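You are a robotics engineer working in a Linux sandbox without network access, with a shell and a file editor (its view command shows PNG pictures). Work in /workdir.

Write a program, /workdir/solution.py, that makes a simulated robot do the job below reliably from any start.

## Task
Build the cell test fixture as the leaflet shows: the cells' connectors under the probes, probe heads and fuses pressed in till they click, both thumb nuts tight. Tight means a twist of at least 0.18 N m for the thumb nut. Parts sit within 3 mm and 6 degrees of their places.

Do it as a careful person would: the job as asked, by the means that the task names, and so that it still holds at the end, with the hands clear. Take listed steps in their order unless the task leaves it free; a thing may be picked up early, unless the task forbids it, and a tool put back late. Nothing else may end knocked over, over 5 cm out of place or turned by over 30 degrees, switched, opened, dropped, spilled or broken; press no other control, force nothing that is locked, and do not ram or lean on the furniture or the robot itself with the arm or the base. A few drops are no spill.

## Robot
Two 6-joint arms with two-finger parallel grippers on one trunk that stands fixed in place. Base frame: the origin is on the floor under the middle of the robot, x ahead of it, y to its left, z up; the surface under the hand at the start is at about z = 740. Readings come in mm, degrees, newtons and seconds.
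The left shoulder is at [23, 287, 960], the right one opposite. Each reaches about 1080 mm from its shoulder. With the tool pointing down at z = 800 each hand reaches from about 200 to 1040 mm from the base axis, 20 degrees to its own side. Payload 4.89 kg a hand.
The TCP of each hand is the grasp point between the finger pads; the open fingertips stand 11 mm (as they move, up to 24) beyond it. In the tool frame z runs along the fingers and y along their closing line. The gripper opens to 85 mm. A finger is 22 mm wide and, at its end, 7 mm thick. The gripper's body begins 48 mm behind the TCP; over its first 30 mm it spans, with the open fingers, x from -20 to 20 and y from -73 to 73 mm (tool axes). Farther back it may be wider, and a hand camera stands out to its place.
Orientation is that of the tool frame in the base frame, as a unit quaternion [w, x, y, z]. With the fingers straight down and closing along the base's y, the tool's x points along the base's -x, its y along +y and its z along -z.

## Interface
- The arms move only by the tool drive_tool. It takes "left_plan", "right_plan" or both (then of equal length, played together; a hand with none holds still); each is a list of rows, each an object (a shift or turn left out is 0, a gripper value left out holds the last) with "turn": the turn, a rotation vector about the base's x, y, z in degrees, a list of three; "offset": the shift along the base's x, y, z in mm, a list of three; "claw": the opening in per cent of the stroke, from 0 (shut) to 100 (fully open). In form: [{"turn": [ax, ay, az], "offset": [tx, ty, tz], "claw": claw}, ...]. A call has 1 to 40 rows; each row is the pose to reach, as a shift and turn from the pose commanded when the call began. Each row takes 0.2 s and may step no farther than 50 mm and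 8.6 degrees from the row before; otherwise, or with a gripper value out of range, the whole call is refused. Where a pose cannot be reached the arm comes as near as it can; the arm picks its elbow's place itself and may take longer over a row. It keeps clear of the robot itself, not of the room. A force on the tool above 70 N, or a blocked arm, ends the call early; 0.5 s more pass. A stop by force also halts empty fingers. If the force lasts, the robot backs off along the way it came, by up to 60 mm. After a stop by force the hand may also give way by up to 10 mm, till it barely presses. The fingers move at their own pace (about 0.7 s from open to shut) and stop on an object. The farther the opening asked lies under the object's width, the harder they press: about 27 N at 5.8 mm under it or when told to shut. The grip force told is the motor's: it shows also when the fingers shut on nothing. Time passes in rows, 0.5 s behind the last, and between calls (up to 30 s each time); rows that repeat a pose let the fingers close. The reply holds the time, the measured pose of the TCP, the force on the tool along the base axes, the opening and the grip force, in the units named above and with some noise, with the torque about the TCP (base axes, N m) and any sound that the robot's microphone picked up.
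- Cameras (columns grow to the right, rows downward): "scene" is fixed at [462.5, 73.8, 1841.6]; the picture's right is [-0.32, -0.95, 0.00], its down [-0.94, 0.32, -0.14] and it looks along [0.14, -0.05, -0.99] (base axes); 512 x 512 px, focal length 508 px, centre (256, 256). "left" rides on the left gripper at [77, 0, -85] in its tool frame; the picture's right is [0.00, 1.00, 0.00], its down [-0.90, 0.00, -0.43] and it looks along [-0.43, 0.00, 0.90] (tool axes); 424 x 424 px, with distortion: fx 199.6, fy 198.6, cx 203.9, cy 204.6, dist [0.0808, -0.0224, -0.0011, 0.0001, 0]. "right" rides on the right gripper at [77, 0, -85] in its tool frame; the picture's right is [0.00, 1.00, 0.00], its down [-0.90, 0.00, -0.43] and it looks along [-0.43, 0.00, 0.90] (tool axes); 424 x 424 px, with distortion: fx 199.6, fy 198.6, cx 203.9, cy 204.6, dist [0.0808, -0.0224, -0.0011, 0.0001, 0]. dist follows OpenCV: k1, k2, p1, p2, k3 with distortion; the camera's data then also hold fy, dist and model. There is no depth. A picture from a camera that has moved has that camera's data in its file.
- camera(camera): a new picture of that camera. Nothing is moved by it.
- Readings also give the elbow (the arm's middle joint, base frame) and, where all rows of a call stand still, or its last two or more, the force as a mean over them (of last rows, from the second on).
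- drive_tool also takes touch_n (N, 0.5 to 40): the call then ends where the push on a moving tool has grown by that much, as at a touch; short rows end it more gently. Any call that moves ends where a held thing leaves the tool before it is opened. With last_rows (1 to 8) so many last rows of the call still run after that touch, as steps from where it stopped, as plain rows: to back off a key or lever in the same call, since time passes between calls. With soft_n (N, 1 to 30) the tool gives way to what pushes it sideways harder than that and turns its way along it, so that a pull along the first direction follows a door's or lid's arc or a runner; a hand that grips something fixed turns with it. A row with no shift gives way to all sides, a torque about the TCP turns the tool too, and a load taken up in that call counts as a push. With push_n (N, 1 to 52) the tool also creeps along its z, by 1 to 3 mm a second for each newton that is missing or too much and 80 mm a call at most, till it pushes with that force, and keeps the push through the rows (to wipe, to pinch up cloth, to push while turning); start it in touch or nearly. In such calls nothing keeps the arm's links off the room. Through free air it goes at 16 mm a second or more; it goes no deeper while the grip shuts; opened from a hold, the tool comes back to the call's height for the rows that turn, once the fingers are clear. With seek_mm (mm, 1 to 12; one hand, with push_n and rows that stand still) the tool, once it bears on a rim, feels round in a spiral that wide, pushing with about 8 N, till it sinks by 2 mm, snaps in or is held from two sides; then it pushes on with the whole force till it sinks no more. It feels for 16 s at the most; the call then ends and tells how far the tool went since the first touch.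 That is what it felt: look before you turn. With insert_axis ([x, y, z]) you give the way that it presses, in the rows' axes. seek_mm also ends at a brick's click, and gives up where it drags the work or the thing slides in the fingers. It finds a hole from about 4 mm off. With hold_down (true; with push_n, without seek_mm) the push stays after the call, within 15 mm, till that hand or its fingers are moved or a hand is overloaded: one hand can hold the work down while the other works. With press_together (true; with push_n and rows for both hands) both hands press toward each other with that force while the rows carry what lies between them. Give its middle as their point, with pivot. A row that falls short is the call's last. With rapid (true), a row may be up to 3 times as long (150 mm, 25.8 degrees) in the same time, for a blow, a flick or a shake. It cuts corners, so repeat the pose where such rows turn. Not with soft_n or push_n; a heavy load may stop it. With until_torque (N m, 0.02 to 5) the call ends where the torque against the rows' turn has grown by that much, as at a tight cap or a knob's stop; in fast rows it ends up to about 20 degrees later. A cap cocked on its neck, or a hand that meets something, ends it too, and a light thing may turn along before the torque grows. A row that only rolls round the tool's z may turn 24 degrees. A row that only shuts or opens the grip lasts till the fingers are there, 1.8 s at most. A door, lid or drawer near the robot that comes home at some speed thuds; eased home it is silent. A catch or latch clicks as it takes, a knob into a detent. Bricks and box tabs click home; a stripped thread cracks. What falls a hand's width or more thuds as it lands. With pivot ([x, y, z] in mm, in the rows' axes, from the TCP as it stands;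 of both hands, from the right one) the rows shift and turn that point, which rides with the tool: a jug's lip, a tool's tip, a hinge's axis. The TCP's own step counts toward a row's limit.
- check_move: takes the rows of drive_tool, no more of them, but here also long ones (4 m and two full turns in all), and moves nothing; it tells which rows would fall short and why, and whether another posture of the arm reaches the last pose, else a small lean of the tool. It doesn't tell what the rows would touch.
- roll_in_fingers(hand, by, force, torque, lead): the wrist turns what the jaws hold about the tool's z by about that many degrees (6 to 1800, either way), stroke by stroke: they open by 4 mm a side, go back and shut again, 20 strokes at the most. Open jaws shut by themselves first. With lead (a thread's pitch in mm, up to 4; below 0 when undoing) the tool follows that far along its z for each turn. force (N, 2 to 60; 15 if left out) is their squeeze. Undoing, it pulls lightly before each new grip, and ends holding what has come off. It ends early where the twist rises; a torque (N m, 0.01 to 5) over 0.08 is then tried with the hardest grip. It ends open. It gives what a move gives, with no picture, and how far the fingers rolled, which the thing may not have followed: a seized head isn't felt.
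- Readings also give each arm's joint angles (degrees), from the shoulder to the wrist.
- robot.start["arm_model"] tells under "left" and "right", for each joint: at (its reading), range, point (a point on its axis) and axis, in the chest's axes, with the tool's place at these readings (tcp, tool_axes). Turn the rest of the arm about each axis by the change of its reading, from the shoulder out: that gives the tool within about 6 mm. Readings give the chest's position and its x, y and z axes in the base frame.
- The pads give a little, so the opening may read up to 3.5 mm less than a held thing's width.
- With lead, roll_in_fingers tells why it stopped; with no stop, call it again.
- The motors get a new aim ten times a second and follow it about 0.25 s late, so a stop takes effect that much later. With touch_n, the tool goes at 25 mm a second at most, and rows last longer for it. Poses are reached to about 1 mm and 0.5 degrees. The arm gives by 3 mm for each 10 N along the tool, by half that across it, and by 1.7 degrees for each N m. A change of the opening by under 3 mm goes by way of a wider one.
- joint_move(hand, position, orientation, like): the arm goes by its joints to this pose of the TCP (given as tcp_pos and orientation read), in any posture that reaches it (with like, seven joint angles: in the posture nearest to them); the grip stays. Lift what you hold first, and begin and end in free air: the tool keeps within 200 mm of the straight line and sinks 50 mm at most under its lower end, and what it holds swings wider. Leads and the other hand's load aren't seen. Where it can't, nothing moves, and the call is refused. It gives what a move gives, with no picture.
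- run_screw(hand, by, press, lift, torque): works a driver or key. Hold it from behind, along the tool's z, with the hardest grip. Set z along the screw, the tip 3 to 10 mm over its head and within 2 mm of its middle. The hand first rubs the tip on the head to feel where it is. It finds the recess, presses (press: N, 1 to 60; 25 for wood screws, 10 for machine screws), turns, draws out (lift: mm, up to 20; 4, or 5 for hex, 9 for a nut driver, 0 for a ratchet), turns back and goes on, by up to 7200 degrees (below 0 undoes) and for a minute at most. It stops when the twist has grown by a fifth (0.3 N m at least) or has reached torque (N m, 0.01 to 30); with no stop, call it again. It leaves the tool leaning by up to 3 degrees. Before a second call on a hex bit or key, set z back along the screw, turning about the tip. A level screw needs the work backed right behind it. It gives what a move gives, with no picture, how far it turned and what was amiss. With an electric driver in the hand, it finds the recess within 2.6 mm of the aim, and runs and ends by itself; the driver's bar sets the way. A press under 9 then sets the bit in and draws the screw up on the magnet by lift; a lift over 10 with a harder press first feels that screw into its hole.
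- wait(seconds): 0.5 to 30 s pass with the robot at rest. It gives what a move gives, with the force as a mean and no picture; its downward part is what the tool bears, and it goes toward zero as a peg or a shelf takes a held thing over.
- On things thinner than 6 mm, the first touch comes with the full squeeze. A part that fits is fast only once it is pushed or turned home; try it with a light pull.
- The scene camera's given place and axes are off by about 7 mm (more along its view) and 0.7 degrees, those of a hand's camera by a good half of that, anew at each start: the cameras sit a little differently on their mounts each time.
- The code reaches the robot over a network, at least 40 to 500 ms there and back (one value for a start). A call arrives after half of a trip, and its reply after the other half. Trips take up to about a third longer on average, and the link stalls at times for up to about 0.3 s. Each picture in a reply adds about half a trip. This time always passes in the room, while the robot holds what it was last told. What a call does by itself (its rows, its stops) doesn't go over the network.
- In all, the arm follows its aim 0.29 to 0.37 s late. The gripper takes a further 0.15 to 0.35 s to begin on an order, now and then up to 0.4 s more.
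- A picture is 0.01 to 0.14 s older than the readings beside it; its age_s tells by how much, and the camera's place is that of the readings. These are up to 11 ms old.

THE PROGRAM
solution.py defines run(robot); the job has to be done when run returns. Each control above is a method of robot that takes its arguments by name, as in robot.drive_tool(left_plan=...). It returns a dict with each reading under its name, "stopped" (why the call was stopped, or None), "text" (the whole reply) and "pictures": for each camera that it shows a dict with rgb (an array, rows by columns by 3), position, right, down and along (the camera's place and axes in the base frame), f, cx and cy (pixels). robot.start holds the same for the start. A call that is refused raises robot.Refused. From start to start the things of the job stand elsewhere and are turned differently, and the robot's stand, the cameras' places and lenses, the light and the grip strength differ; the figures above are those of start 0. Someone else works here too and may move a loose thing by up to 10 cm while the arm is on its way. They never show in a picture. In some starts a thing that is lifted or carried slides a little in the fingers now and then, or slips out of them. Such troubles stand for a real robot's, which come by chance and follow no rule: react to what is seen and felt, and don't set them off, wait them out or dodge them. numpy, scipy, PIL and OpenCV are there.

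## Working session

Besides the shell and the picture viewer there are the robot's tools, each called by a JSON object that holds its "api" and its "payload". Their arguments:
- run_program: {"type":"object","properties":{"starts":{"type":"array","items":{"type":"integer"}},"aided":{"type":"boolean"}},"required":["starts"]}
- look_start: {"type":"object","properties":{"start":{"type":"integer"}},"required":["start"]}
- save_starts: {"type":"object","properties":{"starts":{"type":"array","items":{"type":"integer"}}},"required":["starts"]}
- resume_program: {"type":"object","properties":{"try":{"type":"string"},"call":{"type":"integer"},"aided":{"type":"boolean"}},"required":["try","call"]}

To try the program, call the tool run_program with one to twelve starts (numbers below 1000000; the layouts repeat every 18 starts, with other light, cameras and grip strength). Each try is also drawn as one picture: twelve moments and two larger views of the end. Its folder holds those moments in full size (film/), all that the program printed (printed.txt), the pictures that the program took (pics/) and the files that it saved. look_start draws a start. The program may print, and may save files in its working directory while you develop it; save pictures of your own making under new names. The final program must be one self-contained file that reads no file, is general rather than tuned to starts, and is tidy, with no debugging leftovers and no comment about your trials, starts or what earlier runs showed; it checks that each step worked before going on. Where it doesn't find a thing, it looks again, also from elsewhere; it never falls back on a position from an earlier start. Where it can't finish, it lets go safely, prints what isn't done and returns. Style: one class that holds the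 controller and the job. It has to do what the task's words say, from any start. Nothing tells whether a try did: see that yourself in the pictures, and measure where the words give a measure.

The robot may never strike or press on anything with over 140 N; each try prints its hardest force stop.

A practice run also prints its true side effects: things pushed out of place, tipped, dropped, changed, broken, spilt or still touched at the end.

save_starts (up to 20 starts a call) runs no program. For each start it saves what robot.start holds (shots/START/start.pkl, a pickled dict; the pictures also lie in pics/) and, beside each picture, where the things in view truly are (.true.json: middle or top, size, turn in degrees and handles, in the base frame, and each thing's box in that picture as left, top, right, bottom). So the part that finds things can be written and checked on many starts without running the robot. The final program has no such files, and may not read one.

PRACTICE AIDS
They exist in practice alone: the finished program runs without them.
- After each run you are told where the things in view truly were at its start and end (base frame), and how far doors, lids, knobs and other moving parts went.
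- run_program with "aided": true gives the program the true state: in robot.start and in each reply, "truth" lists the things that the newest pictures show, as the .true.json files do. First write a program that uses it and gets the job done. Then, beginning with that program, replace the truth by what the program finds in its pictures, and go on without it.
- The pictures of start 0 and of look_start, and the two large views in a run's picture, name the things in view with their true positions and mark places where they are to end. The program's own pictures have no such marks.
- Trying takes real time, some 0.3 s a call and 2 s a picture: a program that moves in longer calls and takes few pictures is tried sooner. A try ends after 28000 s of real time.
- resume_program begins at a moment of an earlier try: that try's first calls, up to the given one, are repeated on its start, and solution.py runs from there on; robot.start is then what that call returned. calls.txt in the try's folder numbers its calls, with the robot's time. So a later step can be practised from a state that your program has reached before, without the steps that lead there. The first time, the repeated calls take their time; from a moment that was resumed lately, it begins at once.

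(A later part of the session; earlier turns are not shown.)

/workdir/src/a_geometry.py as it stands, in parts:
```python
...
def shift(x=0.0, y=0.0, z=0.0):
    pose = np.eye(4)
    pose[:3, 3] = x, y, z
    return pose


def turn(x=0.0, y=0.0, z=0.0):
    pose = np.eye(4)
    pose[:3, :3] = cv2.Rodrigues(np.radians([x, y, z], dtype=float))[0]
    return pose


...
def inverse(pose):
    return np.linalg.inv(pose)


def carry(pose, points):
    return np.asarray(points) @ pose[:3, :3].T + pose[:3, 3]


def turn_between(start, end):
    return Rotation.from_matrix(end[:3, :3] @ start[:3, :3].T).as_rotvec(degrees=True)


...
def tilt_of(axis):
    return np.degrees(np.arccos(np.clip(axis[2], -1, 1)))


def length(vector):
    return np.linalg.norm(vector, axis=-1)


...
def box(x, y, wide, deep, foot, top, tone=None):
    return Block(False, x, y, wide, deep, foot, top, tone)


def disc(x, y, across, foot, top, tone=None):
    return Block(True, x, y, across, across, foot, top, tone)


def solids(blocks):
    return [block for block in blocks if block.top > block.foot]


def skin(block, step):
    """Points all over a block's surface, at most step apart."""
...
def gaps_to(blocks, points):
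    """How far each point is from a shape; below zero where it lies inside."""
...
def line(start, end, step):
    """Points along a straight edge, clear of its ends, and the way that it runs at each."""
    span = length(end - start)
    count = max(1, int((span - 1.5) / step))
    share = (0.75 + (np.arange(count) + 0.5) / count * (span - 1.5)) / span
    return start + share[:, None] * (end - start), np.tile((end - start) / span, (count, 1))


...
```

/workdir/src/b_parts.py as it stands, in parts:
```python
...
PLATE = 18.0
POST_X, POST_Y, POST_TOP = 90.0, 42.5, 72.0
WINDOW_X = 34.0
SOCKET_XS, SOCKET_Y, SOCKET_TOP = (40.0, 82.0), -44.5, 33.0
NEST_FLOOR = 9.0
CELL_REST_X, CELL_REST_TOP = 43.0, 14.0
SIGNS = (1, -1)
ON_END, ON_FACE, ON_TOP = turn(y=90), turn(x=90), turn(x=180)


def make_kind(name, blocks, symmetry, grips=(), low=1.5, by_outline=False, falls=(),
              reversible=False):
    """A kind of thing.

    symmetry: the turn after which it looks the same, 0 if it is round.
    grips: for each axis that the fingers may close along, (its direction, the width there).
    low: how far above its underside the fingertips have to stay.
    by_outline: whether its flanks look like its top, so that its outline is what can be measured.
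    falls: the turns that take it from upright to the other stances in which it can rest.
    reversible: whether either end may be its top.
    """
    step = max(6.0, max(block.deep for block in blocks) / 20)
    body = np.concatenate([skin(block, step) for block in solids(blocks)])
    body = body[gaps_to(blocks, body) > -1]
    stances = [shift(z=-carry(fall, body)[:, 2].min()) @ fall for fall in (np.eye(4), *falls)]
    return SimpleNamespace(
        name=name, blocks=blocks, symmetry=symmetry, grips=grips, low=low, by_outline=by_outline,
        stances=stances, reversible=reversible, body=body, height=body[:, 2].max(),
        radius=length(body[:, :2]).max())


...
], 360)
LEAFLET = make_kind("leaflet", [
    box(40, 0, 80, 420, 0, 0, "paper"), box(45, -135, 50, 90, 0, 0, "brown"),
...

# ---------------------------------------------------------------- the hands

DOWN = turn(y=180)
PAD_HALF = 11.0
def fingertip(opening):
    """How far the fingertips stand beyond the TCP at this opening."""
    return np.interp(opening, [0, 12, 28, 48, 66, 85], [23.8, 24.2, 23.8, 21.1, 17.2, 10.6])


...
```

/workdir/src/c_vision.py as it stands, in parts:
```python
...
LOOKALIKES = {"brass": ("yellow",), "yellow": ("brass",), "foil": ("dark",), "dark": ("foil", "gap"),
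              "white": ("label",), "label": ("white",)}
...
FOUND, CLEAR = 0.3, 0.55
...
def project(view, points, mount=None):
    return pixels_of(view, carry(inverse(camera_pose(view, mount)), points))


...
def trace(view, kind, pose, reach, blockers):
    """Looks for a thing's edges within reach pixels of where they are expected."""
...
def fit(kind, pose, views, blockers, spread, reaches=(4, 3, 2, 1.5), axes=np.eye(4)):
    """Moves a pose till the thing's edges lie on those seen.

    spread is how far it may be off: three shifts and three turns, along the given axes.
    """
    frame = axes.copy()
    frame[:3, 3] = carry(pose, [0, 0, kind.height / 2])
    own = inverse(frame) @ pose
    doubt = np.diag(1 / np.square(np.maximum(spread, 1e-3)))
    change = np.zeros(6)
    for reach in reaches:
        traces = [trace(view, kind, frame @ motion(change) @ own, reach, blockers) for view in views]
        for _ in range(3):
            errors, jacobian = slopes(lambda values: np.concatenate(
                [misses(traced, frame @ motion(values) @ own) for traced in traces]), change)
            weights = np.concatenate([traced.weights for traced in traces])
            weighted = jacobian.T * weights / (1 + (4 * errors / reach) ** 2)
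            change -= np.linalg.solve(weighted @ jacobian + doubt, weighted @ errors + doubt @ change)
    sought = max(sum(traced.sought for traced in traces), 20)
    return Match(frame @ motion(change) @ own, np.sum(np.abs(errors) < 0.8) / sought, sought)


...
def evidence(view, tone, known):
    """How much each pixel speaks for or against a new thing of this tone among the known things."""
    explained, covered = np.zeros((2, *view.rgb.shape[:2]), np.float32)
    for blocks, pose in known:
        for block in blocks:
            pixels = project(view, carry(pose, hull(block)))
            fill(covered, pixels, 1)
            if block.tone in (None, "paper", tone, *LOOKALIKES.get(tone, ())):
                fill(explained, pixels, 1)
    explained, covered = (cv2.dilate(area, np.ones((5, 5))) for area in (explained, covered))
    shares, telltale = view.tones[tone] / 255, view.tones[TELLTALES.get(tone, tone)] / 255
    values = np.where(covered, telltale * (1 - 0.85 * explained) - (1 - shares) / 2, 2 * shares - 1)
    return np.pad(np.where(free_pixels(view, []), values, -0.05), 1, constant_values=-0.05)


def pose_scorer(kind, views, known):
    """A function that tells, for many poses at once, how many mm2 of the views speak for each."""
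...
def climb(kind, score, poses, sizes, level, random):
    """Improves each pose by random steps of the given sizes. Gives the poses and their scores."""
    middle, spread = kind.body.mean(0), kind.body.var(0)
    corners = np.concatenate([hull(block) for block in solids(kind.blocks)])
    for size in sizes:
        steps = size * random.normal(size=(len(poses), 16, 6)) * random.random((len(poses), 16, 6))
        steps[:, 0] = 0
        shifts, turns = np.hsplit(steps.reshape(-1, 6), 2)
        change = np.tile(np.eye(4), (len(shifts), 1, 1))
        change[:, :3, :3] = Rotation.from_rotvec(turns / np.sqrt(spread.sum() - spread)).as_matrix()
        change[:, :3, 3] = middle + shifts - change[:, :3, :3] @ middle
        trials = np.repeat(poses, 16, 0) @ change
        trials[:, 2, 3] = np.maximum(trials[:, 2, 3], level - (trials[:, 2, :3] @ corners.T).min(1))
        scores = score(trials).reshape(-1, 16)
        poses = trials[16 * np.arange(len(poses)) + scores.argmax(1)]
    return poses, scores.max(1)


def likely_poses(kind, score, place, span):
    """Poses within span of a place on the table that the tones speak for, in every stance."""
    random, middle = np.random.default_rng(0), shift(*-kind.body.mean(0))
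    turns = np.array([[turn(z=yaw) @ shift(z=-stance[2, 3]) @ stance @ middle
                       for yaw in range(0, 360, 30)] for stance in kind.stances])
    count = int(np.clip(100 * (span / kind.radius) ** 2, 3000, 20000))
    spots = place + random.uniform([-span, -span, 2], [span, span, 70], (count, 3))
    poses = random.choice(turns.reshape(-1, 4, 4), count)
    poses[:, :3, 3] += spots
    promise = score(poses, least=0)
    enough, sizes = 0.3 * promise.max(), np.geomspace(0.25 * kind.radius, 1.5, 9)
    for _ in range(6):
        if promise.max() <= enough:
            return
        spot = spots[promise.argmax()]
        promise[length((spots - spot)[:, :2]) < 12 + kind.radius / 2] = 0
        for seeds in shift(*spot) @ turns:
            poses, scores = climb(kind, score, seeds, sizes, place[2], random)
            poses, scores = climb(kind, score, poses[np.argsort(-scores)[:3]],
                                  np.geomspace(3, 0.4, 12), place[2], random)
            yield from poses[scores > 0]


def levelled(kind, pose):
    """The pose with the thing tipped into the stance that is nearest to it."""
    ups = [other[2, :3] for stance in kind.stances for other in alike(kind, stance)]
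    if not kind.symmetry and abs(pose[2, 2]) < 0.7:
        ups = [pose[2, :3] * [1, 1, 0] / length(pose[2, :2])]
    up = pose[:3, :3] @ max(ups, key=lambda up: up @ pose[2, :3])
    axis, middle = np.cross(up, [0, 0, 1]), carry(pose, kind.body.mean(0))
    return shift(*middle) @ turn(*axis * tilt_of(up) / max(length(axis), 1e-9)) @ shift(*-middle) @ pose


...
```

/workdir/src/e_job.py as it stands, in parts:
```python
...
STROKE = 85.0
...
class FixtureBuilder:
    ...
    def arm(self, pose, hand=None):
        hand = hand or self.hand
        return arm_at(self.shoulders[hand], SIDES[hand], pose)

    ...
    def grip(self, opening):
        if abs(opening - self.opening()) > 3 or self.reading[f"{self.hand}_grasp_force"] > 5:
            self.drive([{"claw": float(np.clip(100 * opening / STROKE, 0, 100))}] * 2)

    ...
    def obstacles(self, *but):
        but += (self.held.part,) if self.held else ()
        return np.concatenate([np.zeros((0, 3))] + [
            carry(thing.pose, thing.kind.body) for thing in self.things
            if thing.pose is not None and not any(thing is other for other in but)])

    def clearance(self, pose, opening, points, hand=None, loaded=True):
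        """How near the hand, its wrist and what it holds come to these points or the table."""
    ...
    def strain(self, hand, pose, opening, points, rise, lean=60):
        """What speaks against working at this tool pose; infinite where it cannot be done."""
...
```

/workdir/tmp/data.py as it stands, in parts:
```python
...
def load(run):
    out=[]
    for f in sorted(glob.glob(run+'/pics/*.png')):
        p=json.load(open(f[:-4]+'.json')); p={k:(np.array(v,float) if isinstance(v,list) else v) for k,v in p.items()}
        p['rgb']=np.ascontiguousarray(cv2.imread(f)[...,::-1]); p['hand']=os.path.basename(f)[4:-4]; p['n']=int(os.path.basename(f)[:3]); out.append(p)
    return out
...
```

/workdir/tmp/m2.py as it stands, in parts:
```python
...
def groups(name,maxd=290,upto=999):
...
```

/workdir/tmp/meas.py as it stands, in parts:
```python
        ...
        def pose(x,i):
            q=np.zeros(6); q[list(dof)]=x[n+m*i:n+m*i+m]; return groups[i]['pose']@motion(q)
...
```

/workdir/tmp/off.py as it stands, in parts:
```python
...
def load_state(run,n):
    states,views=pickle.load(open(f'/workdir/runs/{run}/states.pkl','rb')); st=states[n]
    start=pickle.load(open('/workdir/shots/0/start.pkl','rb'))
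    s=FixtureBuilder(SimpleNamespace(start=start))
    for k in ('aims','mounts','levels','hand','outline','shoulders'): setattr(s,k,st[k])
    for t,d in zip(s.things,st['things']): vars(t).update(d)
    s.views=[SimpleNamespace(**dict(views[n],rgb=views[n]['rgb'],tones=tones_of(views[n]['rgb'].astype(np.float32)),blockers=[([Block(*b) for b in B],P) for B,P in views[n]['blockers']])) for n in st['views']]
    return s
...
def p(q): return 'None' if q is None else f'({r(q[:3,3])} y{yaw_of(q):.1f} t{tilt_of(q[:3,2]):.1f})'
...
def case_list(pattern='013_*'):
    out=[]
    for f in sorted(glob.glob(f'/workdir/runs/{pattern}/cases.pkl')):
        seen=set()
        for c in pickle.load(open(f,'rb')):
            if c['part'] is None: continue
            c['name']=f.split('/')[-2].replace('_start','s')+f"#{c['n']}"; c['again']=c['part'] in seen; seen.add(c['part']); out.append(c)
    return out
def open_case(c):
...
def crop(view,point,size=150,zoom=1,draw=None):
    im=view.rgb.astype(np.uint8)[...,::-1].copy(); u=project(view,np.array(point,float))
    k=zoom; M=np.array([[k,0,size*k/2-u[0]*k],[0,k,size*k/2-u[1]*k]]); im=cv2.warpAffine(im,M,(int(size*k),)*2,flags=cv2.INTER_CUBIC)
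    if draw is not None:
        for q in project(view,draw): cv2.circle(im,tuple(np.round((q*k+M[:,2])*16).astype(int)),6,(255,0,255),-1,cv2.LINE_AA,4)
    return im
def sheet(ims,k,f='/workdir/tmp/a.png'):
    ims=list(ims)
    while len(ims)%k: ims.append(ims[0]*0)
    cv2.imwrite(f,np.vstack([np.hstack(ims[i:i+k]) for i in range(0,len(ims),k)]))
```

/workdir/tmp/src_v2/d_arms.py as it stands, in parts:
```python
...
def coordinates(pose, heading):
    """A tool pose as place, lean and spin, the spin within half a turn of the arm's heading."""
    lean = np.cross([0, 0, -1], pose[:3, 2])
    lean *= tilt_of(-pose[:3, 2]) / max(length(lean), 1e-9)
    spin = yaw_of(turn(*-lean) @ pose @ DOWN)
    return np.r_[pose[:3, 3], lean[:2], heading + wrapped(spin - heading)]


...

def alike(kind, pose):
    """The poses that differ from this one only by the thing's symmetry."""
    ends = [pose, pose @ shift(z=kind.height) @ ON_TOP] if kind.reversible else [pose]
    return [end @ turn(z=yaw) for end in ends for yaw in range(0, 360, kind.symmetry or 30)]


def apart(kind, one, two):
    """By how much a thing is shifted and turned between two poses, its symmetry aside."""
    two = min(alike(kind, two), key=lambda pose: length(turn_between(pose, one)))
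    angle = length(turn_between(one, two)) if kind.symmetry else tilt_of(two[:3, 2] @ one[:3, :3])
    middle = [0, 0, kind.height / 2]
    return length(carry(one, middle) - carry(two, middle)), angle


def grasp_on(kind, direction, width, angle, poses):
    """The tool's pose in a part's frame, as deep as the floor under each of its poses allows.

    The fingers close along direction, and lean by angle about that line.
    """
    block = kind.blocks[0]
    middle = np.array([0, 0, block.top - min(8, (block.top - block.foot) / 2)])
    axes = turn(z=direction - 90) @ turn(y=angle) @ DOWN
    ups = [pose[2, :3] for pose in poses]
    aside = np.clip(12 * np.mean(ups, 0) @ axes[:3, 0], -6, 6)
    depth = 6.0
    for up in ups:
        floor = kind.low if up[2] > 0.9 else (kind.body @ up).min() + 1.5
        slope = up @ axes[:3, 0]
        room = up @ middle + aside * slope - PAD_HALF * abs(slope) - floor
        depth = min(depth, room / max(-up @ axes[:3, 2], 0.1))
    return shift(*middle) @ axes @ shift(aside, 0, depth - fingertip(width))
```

View /workdir/tmp/a.png

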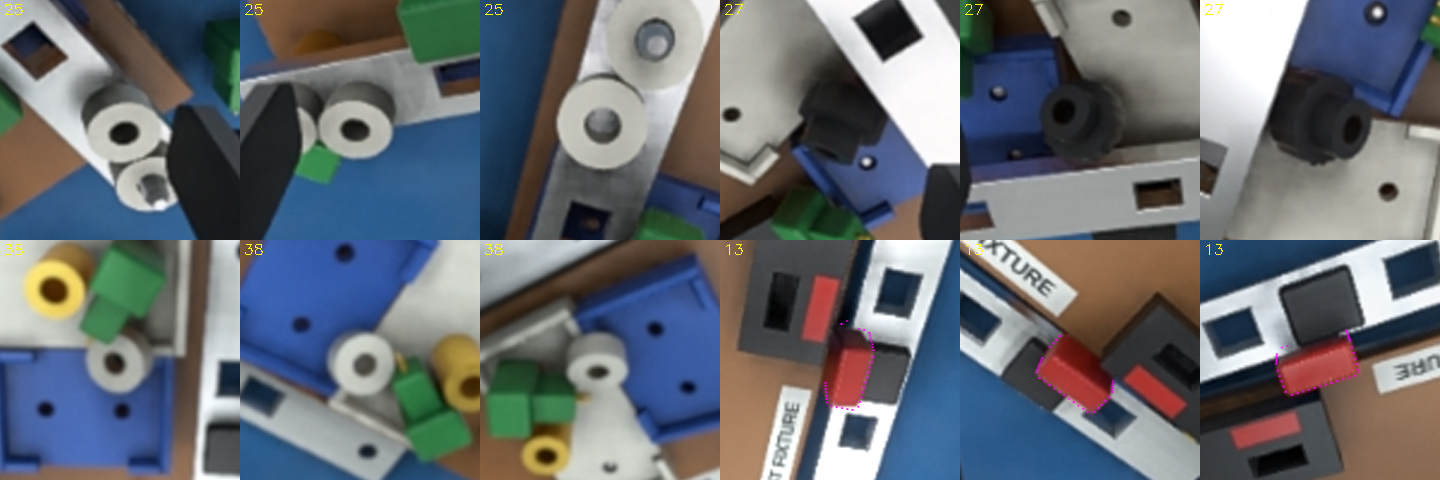

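```bash
cd /workdir && python3 - <<'E'
import re,glob,collections,numpy as np
S=collections.defaultdict(list); H=collections.defaultdict(list)
for f in sorted(glob.glob('runs/01[23]_*/log.txt')):
    for l in open(f):
        m=re.match(r'\s+(HOLD|fit) (.*) v\[([\d, ]+)\] \((.*?) y(\S+) t(\S+)\) sup (\S+) d\(tool\) (\S+) rot (\S+) err (\S+) yaw (\S+) tilt (\d+)',l)
        if not m: continue
        k,name,v,pos,y,t,sup,d,rot,err,dy,tt=m.groups(); sup=float(sup); err=np.array(err.split(','),float); d=np.array(d.split(','),float); rot=np.array(rot.split(','),float)
        if k=='HOLD':
            H[name].append(sup)
            if abs(d).max()>2 or abs(rot).max()>2.5 or sup<.5 or abs(err).max()>3.5: print(f[5:16],name,v,'sup',sup,'d',d,'rot',rot,'err',err,'t',t,tt)
        elif ',' not in v and np.linalg.norm(err)<3 and abs(float(t)-float(tt))<4 and abs(float(dy))<6: S[name].append(sup)
for n in S: print(n,len(S[n]),np.percentile(S[n],[0,5,25,50]).round(2),'| hold',len(H[n]),np.percentile(H[n],[0,5,25,50]).round(2) if H[n] else '')
E
grep -h -B3 'left the tool' runs/013_*/log.txt | cut -c1-150 | grep -v '^    '
```

```text
012_start2/ bar 276 sup 0.61 d [ 0.02  1.13 -1.08] rot [ 0.   4.2 -0.6] err [0.6 0.4 0.6] t 4.1 1
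013_start1/ short nest 102 sup 0.43 d [-0.25  0.65  0.16] rot [ 0.  -0.9 -0. ] err [2.  0.6 3.7] t 0.8 176
013_start1/ short nest 104 sup 0.43 d [-0.01  0.8   0.34] rot [ 0.   0.2 -0.1] err [1.  0.7 4.1] t 0.4 176
013_start1/ short nest 106 sup 0.42 d [0.   0.77 0.31] rot [ 0.  -0.1 -0.1] err [1.3 0.7 4.5] t 0.4 176
013_start1/ short nest 113 sup 0.42 d [-0.25  0.59  0.27] rot [ 0.  -0.3 -0.1] err [ 1.9 -0.   4.2] t 0.7 177
013_start1/ short nest 115 sup 0.41 d [-0.21  0.66  0.29] rot [ 0.  -0.4 -0. ] err [1.9 1.  4.2] t 0.2 177
013_start1/ short nest 117 sup 0.41 d [-0.13  0.72  0.35] rot [ 0.   0.  -0.1] err [1.3 1.  4.8] t 0.2 177
013_start1/ short nest 125 sup 0.41 d [-0.05  0.71  0.3 ] rot [ 0.  -0.3 -0.1] err [1.3 0.2 4.6] t 1.0 177
013_start1/ short nest 127 sup 0.42 d [-0.19  0.72  0.28] rot [ 0.  -0.4 -0.1] err [1.2 0.4 4.5] t 0.4 177
013_start1/ short nest 129 sup 0.44 d [-0.53  0.66  0.24] rot [ 0.  -0.7 -0.1] err [1.7 0.5 4.2] t 0.8 177
013_start1/ short nest 139 sup 0.41 d [-0.22  0.58  0.26] rot [ 0.  -0.7 -0. ] err [1.1 0.2 3.8] t 1.0 177
013_start1/ short nest 143 sup 0.38 d [-0.5   0.04  0.01] rot [-0.  -2.   0.1] err [1.7 1.  4.3] t 2.1 177
013_start1/ short nest 145 sup 0.42 d [-0.6   0.26  0.11] rot [-0.  -2.1  0.2] err [1.6 0.1 3.7] t 2.3 177
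013_start1/ short cell 257 sup 0.54 d [-1.78  0.97  0.08] rot [-0.   1.4  0.2] err [ 3.9  0.6 -5.4] t 1.5 16
013_start1/ short cell 259 sup 0.58 d [-0.17  0.07  0.03] rot [-0.  -1.   0.1] err [ 4.6  0.4 -5.4] t 1.2 16
013_start1/ short cell 261 sup 0.55 d [-0.09  0.19  0.03] rot [-0.  -0.9  0.2] err [ 4.5  0.8 -5.4] t 0.9 15
013_start1/ probe head 366 sup 0.47 d [ 0.56 -0.6  -0.  ] rot [ 0.   0.  -0.1] err [-0.2  0.1  2.2] t 0.4 1
013_start10 short nest 140 sup 0.35 d [-0.48  0.11  0.27] rot [ 0.  -0.3 -0.1] err [ 2.9  0.6 -4.1] t 0.1 14
013_start10 short nest 142 sup 0.38 d [-0.62  0.    0.05] rot [-0.  -1.2  0.1] err [ 2.7  0.7 -3.8] t 1.1 14
013_start10 short nest 144 sup 0.35 d [-0.24  0.26  0.09] rot [-0.  -1.   0.1] err [ 2.3  0.6 -3.9] t 0.9 14
013_start10 bar 312 sup 0.71 d [ 0.16 -0.62 -0.16] rot [-0.  -0.2  0.1] err [-0.4  0.3  6.1] t 0.1 180
013_start10 bar 315 sup 0.7 d [-0.17 -0.44 -0.33] rot [-0.  -0.2 -0.1] err [-1.1 -0.3  6.9] t 0.4 180
013_start10 bar 317 sup 0.68 d [ 0.63 -0.01 -0.43] rot [-0.  -0.4  0.2] err [-0.9 -0.3  6.8] t 0.4 180
013_start10 thumb nut 578 sup 0.72 d [-0.75 -0.29 -0.32] rot [-0.  -0.3 -0. ] err [ 2.3 -1.5 -4.8] t 0.4 2
013_start10 thumb nut 580 sup 0.73 d [ 0.25 -0.33 -0.24] rot [-0.  -0.4 -0. ] err [ 1.4 -1.9 -5.4] t 0.5 1
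013_start10 thumb nut 582 sup 0.77 d [ 0.22  0.14 -0.23] rot [ 0.  -0.3  0. ] err [ 1.  -1.  -4.3] t 0.4 1
013_start10 red fuse 646 sup 0.76 d [-2.07 -0.32 -0.2 ] rot [-0.  0. -0.] err [-0.6 -0.3 -2.6] t 90.1 91
013_start10 red fuse 667 sup 0.46 d [ 0.03 -0.99  0.01] rot [ 0.   0.3 -0.2] err [ 0.5 -1.8  0.2] t 0.6 1
013_start10 red fuse 669 sup 0.41 d [ 0.33 -1.12 -0.01] rot [-0.   0.6 -0.2] err [-0.1 -1.6 -0.5] t 0.5 1
013_start4/ probe head 388 sup 0.48 d [-0.31 -0.11 -0.02] rot [-0.  -0.6 -0.1] err [-1.3  1.3 -0.5] t 0.6 3
013_start4/ yellow fuse 628 sup 0.35 d [-0.36  0.    0.09] rot [-0.   0.5 -0. ] err [-1.1 -0.2 -0.2] t 179.6 180
013_start6/ long nest 98 sup 0.79 d [-0.58  0.7  -0.34] rot [ 0.  -3.   1.1] err [-1.3  0.9 -3.4] t 6.6 9
013_start6/ yellow fuse 615 sup 0.55 d [-0.21 -0.42 -0.01] rot [-0.  -0.  -0.1] err [-3.6 -1.2 -1.8] t 0.5 180
013_start7/ short cell 210 sup 0.67 d [-0.14 -0.46 -0.11] rot [0.  2.1 0.4] err [  -8.2 -118.4   48.1] t 5.7 17
013_start7/ short cell 212 sup 0.73 d [-0.19 -0.24 -0.1 ] rot [0.  1.1 0.1] err [ -73.7 -123.8   43.9] t 1.2 17
013_start7/ short cell 214 sup 0.74 d [-0.07 -0.08 -0.03] rot [0.  0.1 0.2] err [ -75.  -123.1   30.8] t 0.2 17
013_start9/ bar 268 sup 0.68 d [0.08 0.58 0.32] rot [-0.  -0.7 -0.1] err [-1.3 -0.3  6. ] t 0.7 180
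013_start9/ bar 271 sup 0.65 d [ 0.09 -0.46  0.14] rot [-0.   0.1 -0.2] err [-1.2  0.1  6.2] t 0.2 179
013_start9/ bar 273 sup 0.66 d [0.26 0.17 0.15] rot [-0.   0.2  0. ] err [-0.9  0.1  6.2] t 0.3 179
013_start9/ thumb nut 479 sup 0.46 d [-0.4  -0.15  0.23] rot [-0.   0.5  0. ] err [-1.2  1.1 -1.1] t 0.4 0
013_start9/ red fuse 570 sup 0.39 d [-0.01  0.12 -0.  ] rot [ 0. -0.  0.] err [ 1.5 -0.1  2.5] t 0.4 1
013_start9/ red fuse 572 sup 0.47 d [0.65 0.18 0.04] rot [-0.   0.2  0. ] err [0.2 0.  2.5] t 0.5 1
long nest 28 [0.34 0.73 0.88 0.89] | hold 27 [0.58 0.58 0.78 0.84]
base 128 [0.77 0.84 0.9  0.94] | hold 0 
short nest 25 [0.8  0.81 0.86 0.87] | hold 33 [0.35 0.37 0.42 0.52]
long cell 39 [0.66 0.82 0.92 0.94] | hold 38 [0.78 0.83 0.87 0.89]
short cell 58 [0.78 0.85 0.92 0.94] | hold 80 [0.54 0.73 0.86 0.91]
sleeve 45 [0.57 0.8  0.88 0.92] | hold 38 [0.8  0.81 0.87 0.92]
bar 21 [0.47 0.47 0.87 0.89] | hold 20 [0.61 0.65 0.7  0.74]
probe head 41 [0.65 0.72 0.83 0.87] | hold 37 [0.47 0.54 0.66 0.75]
bush 55 [0.7  0.83 0.98 1.  ] | hold 55 [0.7  0.78 0.89 0.92]
thumb nut 54 [0.52 0.53 0.68 0.75] | hold 37 [0.46 0.61 0.76 0.82]
red fuse 26 [0.58 0.64 0.76 0.86] | hold 26 [0.39 0.42 0.51 0.69]
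yellow fuse 25 [0.67 0.67 0.9  0.94] | hold 26 [0.35 0.5  0.61 0.77]
  PLACE base (22.6,24.5,27.0 y90.0 t0.0)
  #209 l driv n3 -0.1,-0.2,40.5  -> 816.0,211.0,816.5 F -0.5,0.1,-0.4 T -0.01,0.00,0.00 w 38.0 26.0 
  #211 l driv n21 -229.5,-132.9,0.4  -> 740.0,166.5,816.6 F 0.6,-0.1,-0.7 T -0.05,0.09,0.01 w 0.0 21.7 stopped in row 9 (left hand): the held thing le
```

```bash
cd /workdir && grep -h -B5 'put: it slipped' runs/013_start1/log.txt | cut -c1-210; grep -n -A12 'PLACE base (0.0,42.5' runs/012_start2/log.txt | cut -c1-170 | grep -v 'fit base'
```

```text
  #159 l driv n2 0.5,0.1,-10.4 {'touch_n': 6} -> 884.1,433.8,777.8 F -0.1,-0.2,-0.4 T 0.02,0.00,0.01 w 50.6 0.0 
  #160 l driv n2 0.5,0.0,-0.5 {'touch_n': 6} -> 884.9,434.3,776.9 F 0.3,-0.1,0.2 T 0.02,0.03,-0.01 w 50.6 0.1 
  #161 l driv n2 claw0  -> 884.9,434.3,777.0 F 0.3,-0.1,0.0 T 0.00,-0.01,0.00 w 36.7 29.2 
  PLACE table (477.5,147.5,740.2 y180.0 t0.0)
  #162 l driv n3 -0.1,0.2,40.7  -> 885.7,435.8,819.1 F 0.1,0.5,0.1 T -0.03,-0.02,0.01 w 0.0 20.1 
!! put: it slipped out of the fingers
--
  PLACE base (0.0,42.5,44.0 y180.0 t0.0)
  #320 l driv n3 0.3,-0.0,55.5  -> 884.6,100.7,820.0 F 0.6,0.2,-0.9 T -0.02,-0.01,0.00 w 28.0 28.8 
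    HOLD bar v[321] (885.7,101.1,795.4 y-86.4 t0.3) sup 0.75 d(tool) 0.28,1.19,-0.16 rot -0.0,-0.5,0.2 err 0.7,1.2,-0.6 yaw -0.4 tilt 0
  #322 l driv n2 -0.6,0.2,39.6  -> 882.8,101.4,861.2 F -1.3,0.1,-0.3 T -0.05,0.00,-0.03 w 28.0 28.8 
  #323 l driv n4 -119.0,14.3,-0.7  -> 760.9,118.3,858.6 F -0.7,0.7,-0.7 T 0.01,0.03,0.01 w 0.0 23.4 heard: thud
!! put: it slipped out of the fingers
326:  PLACE base (0.0,42.5,44.0 y0.0 t0.0)
327-  #271 l driv n3 -0.1,0.2,56.6  -> 872.0,139.0,821.8 F 0.3,0.0,-1.1 T 0.01,0.03,0.01 w 28.0 32.1 
328-    HOLD bar v[272] (872.8,138.0,797.1 y-105.4 t1.4) sup 0.85 d(tool) 0.33,-1.02,-0.76 rot 0.0,-1.2,0.2 err 0.8,-1.2,0.1 yaw -0.4 tilt 0
329-  #273 l driv n2 -0.6,0.3,38.3  -> 873.9,137.7,860.8 F -0.3,-0.2,-2.0 T -0.02,-0.02,-0.01 w 28.0 32.2 
330-  #274 l driv n23 -189.8,86.0,-0.5  -> 684.5,224.7,859.9 F 0.3,0.2,-1.6 T 0.00,0.00,-0.01 w 28.0 32.5 
331-  #275 l driv n2 -8.6,3.9,-0.0  -> 675.5,227.7,859.2 F -0.3,0.4,-1.5 T 0.00,0.02,0.00 w 28.0 32.2 
332-    HOLD bar v[276] (675.7,229.0,835.7 y86.6 t4.1) sup 0.61 d(tool) 0.02,1.13,-1.08 rot 0.0,4.2,-0.6 err 0.6,0.4,0.6 yaw 0.6 tilt 1
334-  #277 l driv n2 -2.0,1.7,-14.7  -> 672.6,229.1,843.9 F -0.5,-0.9,-1.6 T 0.00,-0.02,-0.01 w 28.0 32.9 
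335-    HOLD bar v[278] (673.1,229.6,820.4 y86.5 t1.4) sup 0.74 d(tool) 0.94,0.30,-0.10 rot 0.0,1.5,-0.4 err 0.1,1.4,1.4 yaw 0.5 tilt 3
337-  #279 l driv n2 -0.1,0.3,-3.4 {'touch_n': 6} -> 672.5,231.2,840.8 F 0.1,2.4,0.5 T 0.26,0.03,-0.01 w 28.0 32.8 
338-  #280 l driv n2 0.1,-0.8,-2.1 {'touch_n': 6} -> 672.3,230.8,839.9 F -2.9,5.4,1.9 T 0.47,0.06,0.22 w 28.0 32.6 
```

```bash
cd /workdir && cat > tmp/t_s1.py <<'E'
exec(open('/workdir/tmp/off.py').read())
st=pickle.load(open('runs/013_start1/states.pkl','rb'))[0]; s=load_state('013_start1',min(st)); part=s.parts[0]; pts=s.obstacles(part)
print(p(s.leaflet.pose),p(s.rest.pose),p(part.pose))
for hand in ['left']:
  for flip in (0,180):
    for ang in range(-60,61,10):
        g=grasp_on(part.kind,flip,48.6,ang,[np.eye(4)]); T=part.pose@g; arm=s.arm(T,hand)
        gaps={t.kind.name:round(s.clearance(shift(z=3)@T,62.6,carry(t.pose,t.kind.body),hand),1) for t in s.things if t is not part and t.pose is not None}
        k=min(gaps,key=gaps.get)
        print(hand,flip,ang,'spare %.0f %.0f spin %.0f'%(arm.spare,s.arm(shift(z=50)@T,hand).spare,coordinates(T,arm.heading)[5]-arm.heading),k,gaps[k],'%.0f'%s.strain(hand,T,62.6,pts,50))
c=case_list('013_start1')[0]; _,_,views,_=open_case(c)
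C=case_list(); ims=[crop(v,c['place'],420,1) for v in views[:2]]
for i,k in((17,0),(46,1)):
    s2,part,views,true=open_case(C[i]); pose=s2.rest.pose; v=max(views,key=lambda v:-length(project(v,pose[:3,3])-[204,150]))
    g=np.arange(-100,100,200/420); P=np.dstack([*np.meshgrid(g,-g),np.full((420,420),14.)]); u=project(v,carry(pose,P)).astype(np.float32)
    im=cv2.remap(v.rgb[...,::-1].copy(),u,None,cv2.INTER_CUBIC)
    for t in range(-100,101,20): q=int((t+100)*2.1); cv2.line(im,(q,0),(q,420),(0,0,255) if t==0 else (0,160,160),1); cv2.line(im,(0,q),(420,q),(0,0,255) if t==0 else (0,160,160),1)
    ims.append(im)
sheet(ims,4)
E
python3 tmp/t_s1.py
```

```text
(988.0,97.1,740.0 y-2.1 t0.0) (886.7,390.5,740.0 y95.9 t0.0) (1047.0,381.8,740.0 y22.2 t0.0)
left 0 -60 spare -8 -4 spin -87 base -31.8 inf
left 0 -50 spare -11 -9 spin -85 base -9.8 inf
left 0 -40 spare -18 -18 spin -83 base 12.7 inf
left 0 -30 spare -28 -30 spin -81 base 34.9 inf
left 0 -20 spare -42 -45 spin -78 leaflet 48.6 inf
left 0 -10 spare -57 -61 spin -76 leaflet 45.6 inf
left 0 0 spare -75 -79 spin -73 leaflet 31.6 inf
left 0 10 spare -94 -98 spin -71 leaflet 6.3 inf
left 0 20 spare -114 -118 spin -69 leaflet -23.1 inf
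left 0 30 spare -136 -139 spin -67 leaflet -40.3 inf
left 0 40 spare -159 -162 spin -65 leaflet -50.0 inf
left 0 50 spare -184 -185 spin -63 leaflet -58.2 inf
left 0 60 spare -211 -211 spin -62 leaflet -46.6 inf
left 180 -60 spare -211 -211 spin 118 leaflet -46.6 inf
left 180 -50 spare -184 -185 spin 117 leaflet -58.2 inf
left 180 -40 spare -159 -162 spin 115 leaflet -50.0 inf
left 180 -30 spare -136 -139 spin 113 leaflet -40.3 inf
left 180 -20 spare -114 -118 spin 111 leaflet -23.1 inf
left 180 -10 spare -94 -98 spin 109 leaflet -24.0 inf
left 180 0 spare -75 -79 spin 107 leaflet -19.8 inf
left 180 10 spare -57 -61 spin 104 leaflet -5.0 inf
left 180 20 spare -42 -45 spin 102 leaflet 5.2 inf
left 180 30 spare -28 -30 spin 99 leaflet 25.0 inf
left 180 40 spare -18 -18 spin 97 leaflet 50.3 inf
left 180 50 spare -11 -9 spin 95 long cell 44.4 inf
left 180 60 spare -8 -4 spin 93 long cell 37.5 inf
```

View /workdir/tmp/a.png

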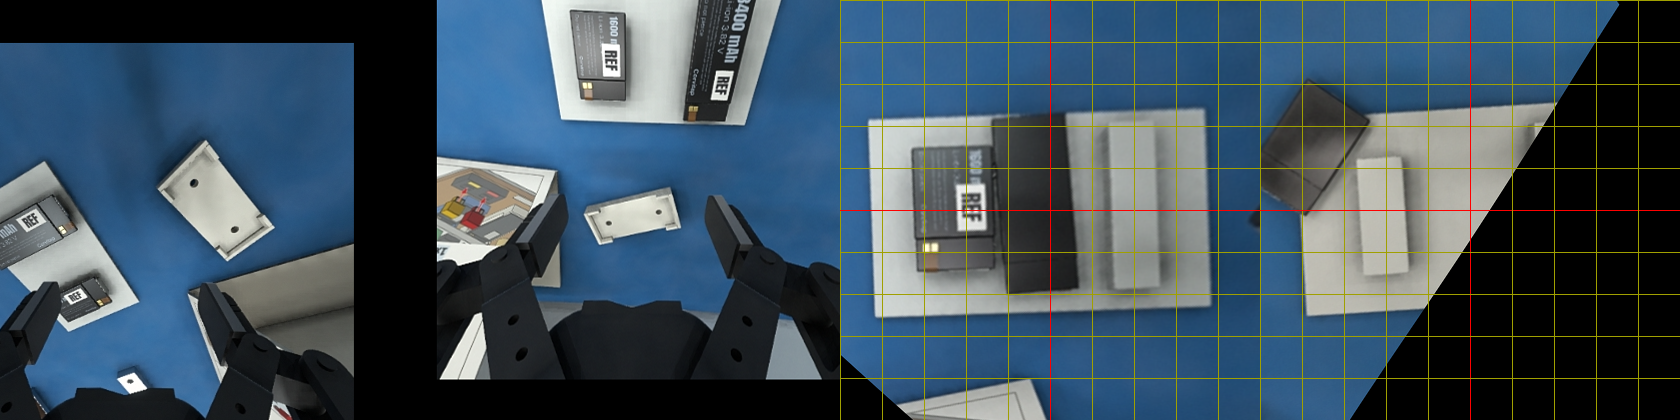

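```bash
cd /workdir && python3 - <<'E'
s=open('src/b_parts.py').read()
a=s.index('def make_kind'); b=s.index('LEAFLET = make_kind')
s=s[:a]+'''# A way to hold a part: the direction that the fingers close along, the width there, the height of
# the grip, how far it lies from the part's middle, how low the fingertips may go, what it costs.
Grip = namedtuple("Grip", "direction width z along low cost", defaults=(0, 1.5, 0))


def spread_out(grip, *distances):
    """A grip, and the same at these distances to either side of it."""
    return [grip] + [grip._replace(along=side * along, cost=along / 3)
                     for along in distances for side in SIGNS]


def make_kind(name, blocks, symmetry, grips=(), falls=(), by_outline=False, reversible=False):
    """A kind of thing.

    symmetry: the turn after which it looks the same, 0 if it is round.
    falls: the turns that take it from upright to the other stances in which it can rest.
    by_outline: whether its flanks look like its top, so that only its outline can be measured.
    reversible: whether either end may be its top.
    """
    step = max(6.0, max(block.deep for block in blocks) / 20)
    body = np.concatenate([skin(block, step) for block in solids(blocks)])
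    body = body[gaps_to(blocks, body) > -1]
    return SimpleNamespace(
        name=name, blocks=blocks, symmetry=symmetry, grips=grips, stances=(np.eye(4), *falls),
        by_outline=by_outline, reversible=reversible, body=body, height=body[:, 2].max(),
        middle=np.array([0, 0, body[:, 2].mean()]), radius=length(body[:, :2]).max())


def nest_kind(name, deep, hole_y, tone):
    wide, wall, corner, top = 48.6, 3.3, 17, 14
    blocks = [box(0, 0, wide, deep, 0, NEST_FLOOR, tone)]
    for end in SIGNS:
        blocks += [box(0, end * (deep - wall) / 2, wide, wall, NEST_FLOOR, top, tone),
                   *(disc(0, end * hole_y, 6.5, z, z) for z in (0, NEST_FLOOR))]
        blocks += [box(side * (wide - wall) / 2, end * (deep - corner) / 2, wall, corner,
                       NEST_FLOOR, top, tone) for side in SIGNS]
    grips = spread_out(Grip(0, wide, 4.5), deep / 2 - 12)
    if deep < STROKE - 14:
        grips.append(Grip(90, deep, 4.5, cost=10))
    return make_kind(name, blocks, 180, grips, [ON_TOP])


def cell_kind(name, long, wide):
    flap, top = 14.6, 3.2
    blocks = [box(-flap / 2, 0, long - flap, wide, 0, top, "foil"),
              box((long - flap) / 2, 0, flap, wide - 1.3, 0, 1.3, "foil"),
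              box(long / 2 - 28.3, 8.1, 21.5, 13.7, top, top, "label"),
              box(long / 2 - 10.1, -11.4, 4.2, 7.6, 1.3, 1.3, "brass")]
    grips = spread_out(Grip(90, wide, top / 2, low=-0.6), long / 2 - flap - 2)
    return make_kind(name, blocks, 360, grips, [ON_TOP], by_outline=True)


def ring_kind(name, across, height, grip_z, tone, hole_tone, by_outline):
    blocks = [disc(0, 0, across, 0, height, tone),
              *(disc(0, 0, 8.6, z, z, hole_tone) for z in (0, height))]
    return make_kind(name, blocks, 0, [Grip(90, across, grip_z)], [ON_END], by_outline, True)


def plug_kind(name, blocks):
    cap = blocks[0]
    grips = [Grip(90, cap.deep + 0.6, cap.top - 8, low=cap.foot + 1.5),
             Grip(0, cap.wide + 0.6, cap.top - 8, low=cap.foot + 1.5, cost=5)]
    return make_kind(name, blocks, 180, grips, [ON_END, ON_FACE, ON_TOP], by_outline=True)


BASE = make_kind("base", [
    box(0, 0, 219.6, 134.7, 0, PLATE, "brown"),
    box(-50, -58.5, 95.6, 12.3, PLATE, PLATE, "white"),
    box(61, -47.5, 86, 30, PLATE, SOCKET_TOP, "dark"),
    *(box(x, SOCKET_Y, 20.8, 8.8, SOCKET_TOP, SOCKET_TOP) for x in SOCKET_XS),
    *(box(x, -58.1, 24.2, 8.3, SOCKET_TOP, SOCKET_TOP, tone)
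      for x, tone in zip(SOCKET_XS, ("red", "yellow"))),
    *(disc(side * POST_X, POST_Y, 4, PLATE, POST_TOP) for side in SIGNS),
    *(disc(x, y, 3, PLATE, 24.7)
      for x, y in ((-45, 39.5), (-45, -20.5), (22.6, 39.5), (22.6, 9.5))),
], 360)
LONG_NEST = nest_kind("long nest", 99.6, 30, "white")
SHORT_NEST = nest_kind("short nest", 69.4, 15, "violet")
LONG_CELL = cell_kind("long cell", 88.1, 36.6)
SHORT_CELL = cell_kind("short cell", 57.6, 37.8)
SLEEVE = ring_kind("sleeve", 18, 26, 18, "brass", "bore", by_outline=True)
BUSH = ring_kind("bush", 22, 10, 5, "white", "gap", by_outline=False)
BAR = make_kind("bar", [
    box(0, 0, 208.2, 28.3, 0, 10, "white"), box(0, 0, 25, 21, 10, 18, "dark"),
    *(disc(side * POST_X, 0, 8.7, z, z) for side in SIGNS for z in (0, 10)),
    *(box(side * WINDOW_X, 0, 18.5, 13, z, z, "gap") for side in SIGNS for z in (0, 10)),
], 180, [*spread_out(Grip(90, 28, 5), 30, 60), Grip(0, 25, 14, low=11.5, cost=15)], [ON_TOP])
HEAD = plug_kind("probe head", [
    box(0, 0, 25.4, 19, 22, 37.6, "green"), box(0, 0, 16, 12, 7, 22, "green"),
    box(0, 0, 6, 2, 0, 7)])
RED_FUSE, YELLOW_FUSE = (
    plug_kind(f"{tone} fuse", [box(0, 0, 25.3, 11.6, 12, 29.6, tone),
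                               box(0, 0, 19.5, 6, 0, 12, tone)]) for tone in ("red", "yellow"))
NUT = make_kind("thumb nut", [disc(0, 0, 27.5, 10, 20, "dark"), disc(0, 0, 17.7, 0, 10, "dark")],
                0, [Grip(90, 28, 15)], [ON_END, ON_TOP], by_outline=True)
HOLDER = make_kind("parts holder", [
    box(0, 0, 210, 44, 0, 26, "white"),
    *(box(x, 0, 19.5, 15.4, 26, 26, "gap") for x in HEAD_POCKETS),
    *(box(x, 0, 21.4, 9.6, 26, 26, "gap") for x in FUSE_POCKETS),
], 360)
CELL_REST = make_kind("cell rest", [
    box(0, 0, 170, 100, 0, 4, "white"),
    box(CELL_REST_X, 0, 21, 80, 4, CELL_REST_TOP, "white"),
    box(-CELL_REST_X, 0, 21, 52, 4, CELL_REST_TOP, "white"),
    box(CELL_REST_X, 0, 37, 88, CELL_REST_TOP, CELL_REST_TOP, "foil"),
    box(-CELL_REST_X, 0, 38, 58, CELL_REST_TOP, CELL_REST_TOP, "foil"),
], 360)
'''+s[b:]
s=s.replace('NEST_FLOOR = 9.0\n','NEST_FLOOR = 9.0\nHEAD_POCKETS, FUSE_POCKETS = (-75, 25), (-25, 75)\n').replace('ON_TOP = turn(y=90), turn(x=90), turn(x=180)\n\n','ON_TOP = turn(y=90), turn(x=90), turn(x=180)\n')
s=s.replace('SIGNS = (1, -1)\n','SIGNS = (1, -1)\nSTROKE = 85.0\n')
s=s.replace('''# ---------------------------------------------------------------- the hands
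''','''

def alike(kind, pose):
    """The poses that differ from this one only by the thing's symmetry."""
    ends = [pose, pose @ shift(z=kind.height) @ ON_TOP] if kind.reversible else [pose]
    return [end @ turn(z=yaw) for end in ends for yaw in range(0, 360, kind.symmetry or 30)]


def apart(kind, one, two):
    """By how much a thing is shifted and turned between two poses, its symmetry aside."""
    two = max(alike(kind, two), key=lambda pose: np.trace(pose[:3, :3].T @ one[:3, :3]))
    angle = length(turn_between(one, two)) if kind.symmetry else tilt_of(two[:3, 2] @ one[:3, :3])
    return length(carry(one, kind.middle) - carry(two, kind.middle)), angle


def rested(kind, pose):
    """The pose, shifted so that the thing stands on the level z = 0, over the origin."""
    return shift(*-carry(pose, kind.middle)[:2], -carry(pose, kind.body)[:, 2].min()) @ pose


def levelled(kind, pose):
    """The pose with the thing tipped, about its middle, into the stance that is nearest to it."""
    if not kind.symmetry:
        pose = pose @ turn(z=np.degrees(np.arctan2(pose[2, 1], pose[2, 0])))
    ups = [other[2, :3] for stance in kind.stances for other in alike(kind, stance)]
    if not kind.symmetry:
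        ups.append(np.array([1, 0, 0]))
    up = pose[:3, :3] @ max(ups, key=lambda up: up @ pose[2, :3])
    axis, middle = np.cross(up, [0, 0, 1]), shift(*carry(pose, kind.middle))
    return middle @ turn(*axis * tilt_of(up) / max(length(axis), 1e-9)) @ inverse(middle) @ pose


# ---------------------------------------------------------------- the hands
''').replace('], 360)\n\n\n\ndef alike','], 360)\n\n\ndef alike')
s=s.replace('''    ups = [other[2, :3] for stance in kind.stances for other in alike(kind, stance)]
    if not kind.symmetry:
        ups.append(np.array([1, 0, 0]))
''','''    ups = [(stance @ other)[2, :3] for stance in kind.stances for other in alike(kind, np.eye(4))]
''')
open('src/b_parts.py','w').write(s)

s=open('src/d_arms.py').read()
s=s[:s.index('def alike')]+'''def grasp_on(kind, grip, flip, angle, stances):
    """The tool's pose in a part's frame, as deep as the floor under each of the stances allows.

    The hand is turned by flip about the part's axis, and leans by angle about its closing line.
    """
    middle = carry(turn(z=grip.direction - 90), [grip.along, 0, grip.z])
    axes = turn(z=grip.direction + flip - 90) @ turn(y=angle) @ DOWN
    ups = [stance[2, :3] for stance in stances]
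    aside = np.clip(12 * np.mean(ups, 0) @ axes[:3, 0], -6, 6)
    depth = 6.0
    for up in ups:
        floor = (kind.body @ up).min() + (grip.low if up[2] > 0.9 else min(grip.low, 1.5))
        slope = up @ axes[:3, 0]
        room = up @ middle + aside * slope - PAD_HALF * abs(slope) - floor
        depth = min(depth, room / max(-up @ axes[:3, 2], 0.1))
    return shift(*middle) @ axes @ shift(aside, 0, depth - fingertip(grip.width))
'''
open('src/d_arms.py','w').write(s)

s=open('src/c_vision.py').read()
a=s.index('def levelled('); s=s[:a]+'''def unrest(kind, pose, known, level):
    """By how much a thing at this pose would float over what is under it, or sink into it."""
    points = carry(pose, kind.body)
    gaps = np.min([gaps_to(blocks, carry(inverse(where), points)) for blocks, where in known], 0)
    gaps[kind.body[:, 2] < min([grip.low for grip in kind.grips], default=0) - 2] *= 0.2
    return abs(min(gaps.min(), points[:, 2].min() - level))


def recognise(kind, views, known, place, span, guesses):
    """The pose of a thing near a place that its tones and edges bear out best, if any does."""
    score, middle = pose_scorer(kind, views, known), shift(*kind.middle)
    tried, rated = [], [(0, None)]

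    def rate(start, tilt, bonus):
        match = fit(kind, start, views, known, [4, 4, 4, tilt, tilt, 15], (5, 4, 3, 2, 1.5))
        if match.support > CLEAR and match.count > 50:
            bonus -= 0.04 * max(0, unrest(kind, match.pose, known, place[2]) - 2.5)
            rated.append((match.count * (match.support + bonus - 0.5)
                          + score(match.pose[None])[0] / 20, match.pose))
        return match

    for pose in (*guesses, *likely_poses(kind, score, place, span)):
        for flip in (np.eye(4), ON_TOP, turn(y=180), turn(z=180)):
            start = pose @ middle @ flip @ inverse(middle)
            if any(np.less(apart(kind, start, other), (3, 8)).all() for other in tried):
                continue
            tried.append(start)
            match = rate(start, 15, 0)
            if match.support < 0.4:
                break
            rate(levelled(kind, match.pose), 0, 0.06)
    return max(rated, key=lambda option: option[0])[1]
'''
s=s.replace('middle, spread = kind.body.mean(0), kind.body.var(0)','middle, spread = kind.middle, kind.body.var(0)')
s=s.replace('''    random, middle = np.random.default_rng(0), shift(*-kind.body.mean(0))
    turns = np.array([[turn(z=yaw) @ shift(z=-stance[2, 3]) @ stance @ middle
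                       for yaw in range(0, 360, 30)] for stance in kind.stances])''','''    random = np.random.default_rng(0)
    turns = np.array([[turn(z=yaw) @ stance @ shift(*-kind.middle) for yaw in range(0, 360, 30)]
                      for stance in kind.stances])''')
s=s.replace('frame[:3, 3] = carry(pose, [0, 0, kind.height / 2])','frame[:3, 3] = carry(pose, kind.middle)')
s=s.replace('''            if block.tone in (None, "paper", tone, *LOOKALIKES.get(tone, ())):''','''            if block.tone in (None, "paper", tone, *LOOKALIKES.get(tone, ())) and (
                    block.top > block.foot or block.tone != "foil"):''')
open('src/c_vision.py','w').write(s)
E
grep -n "def levelled" -A10 src/b_parts.py
```

```text
146:def levelled(kind, pose):
147-    """The pose with the thing tipped, about its middle, into the stance that is nearest to it."""
148-    if not kind.symmetry:
149-        pose = pose @ turn(z=np.degrees(np.arctan2(pose[2, 1], pose[2, 0])))
150-    ups = [(stance @ other)[2, :3] for stance in kind.stances for other in alike(kind, np.eye(4))]
151-    up = pose[:3, :3] @ max(ups, key=lambda up: up @ pose[2, :3])
152-    axis, middle = np.cross(up, [0, 0, 1]), shift(*carry(pose, kind.middle))
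153-    return middle @ turn(*axis * tilt_of(up) / max(length(axis), 1e-9)) @ inverse(middle) @ pose
154-
155-
156-# ---------------------------------------------------------------- the hands
```

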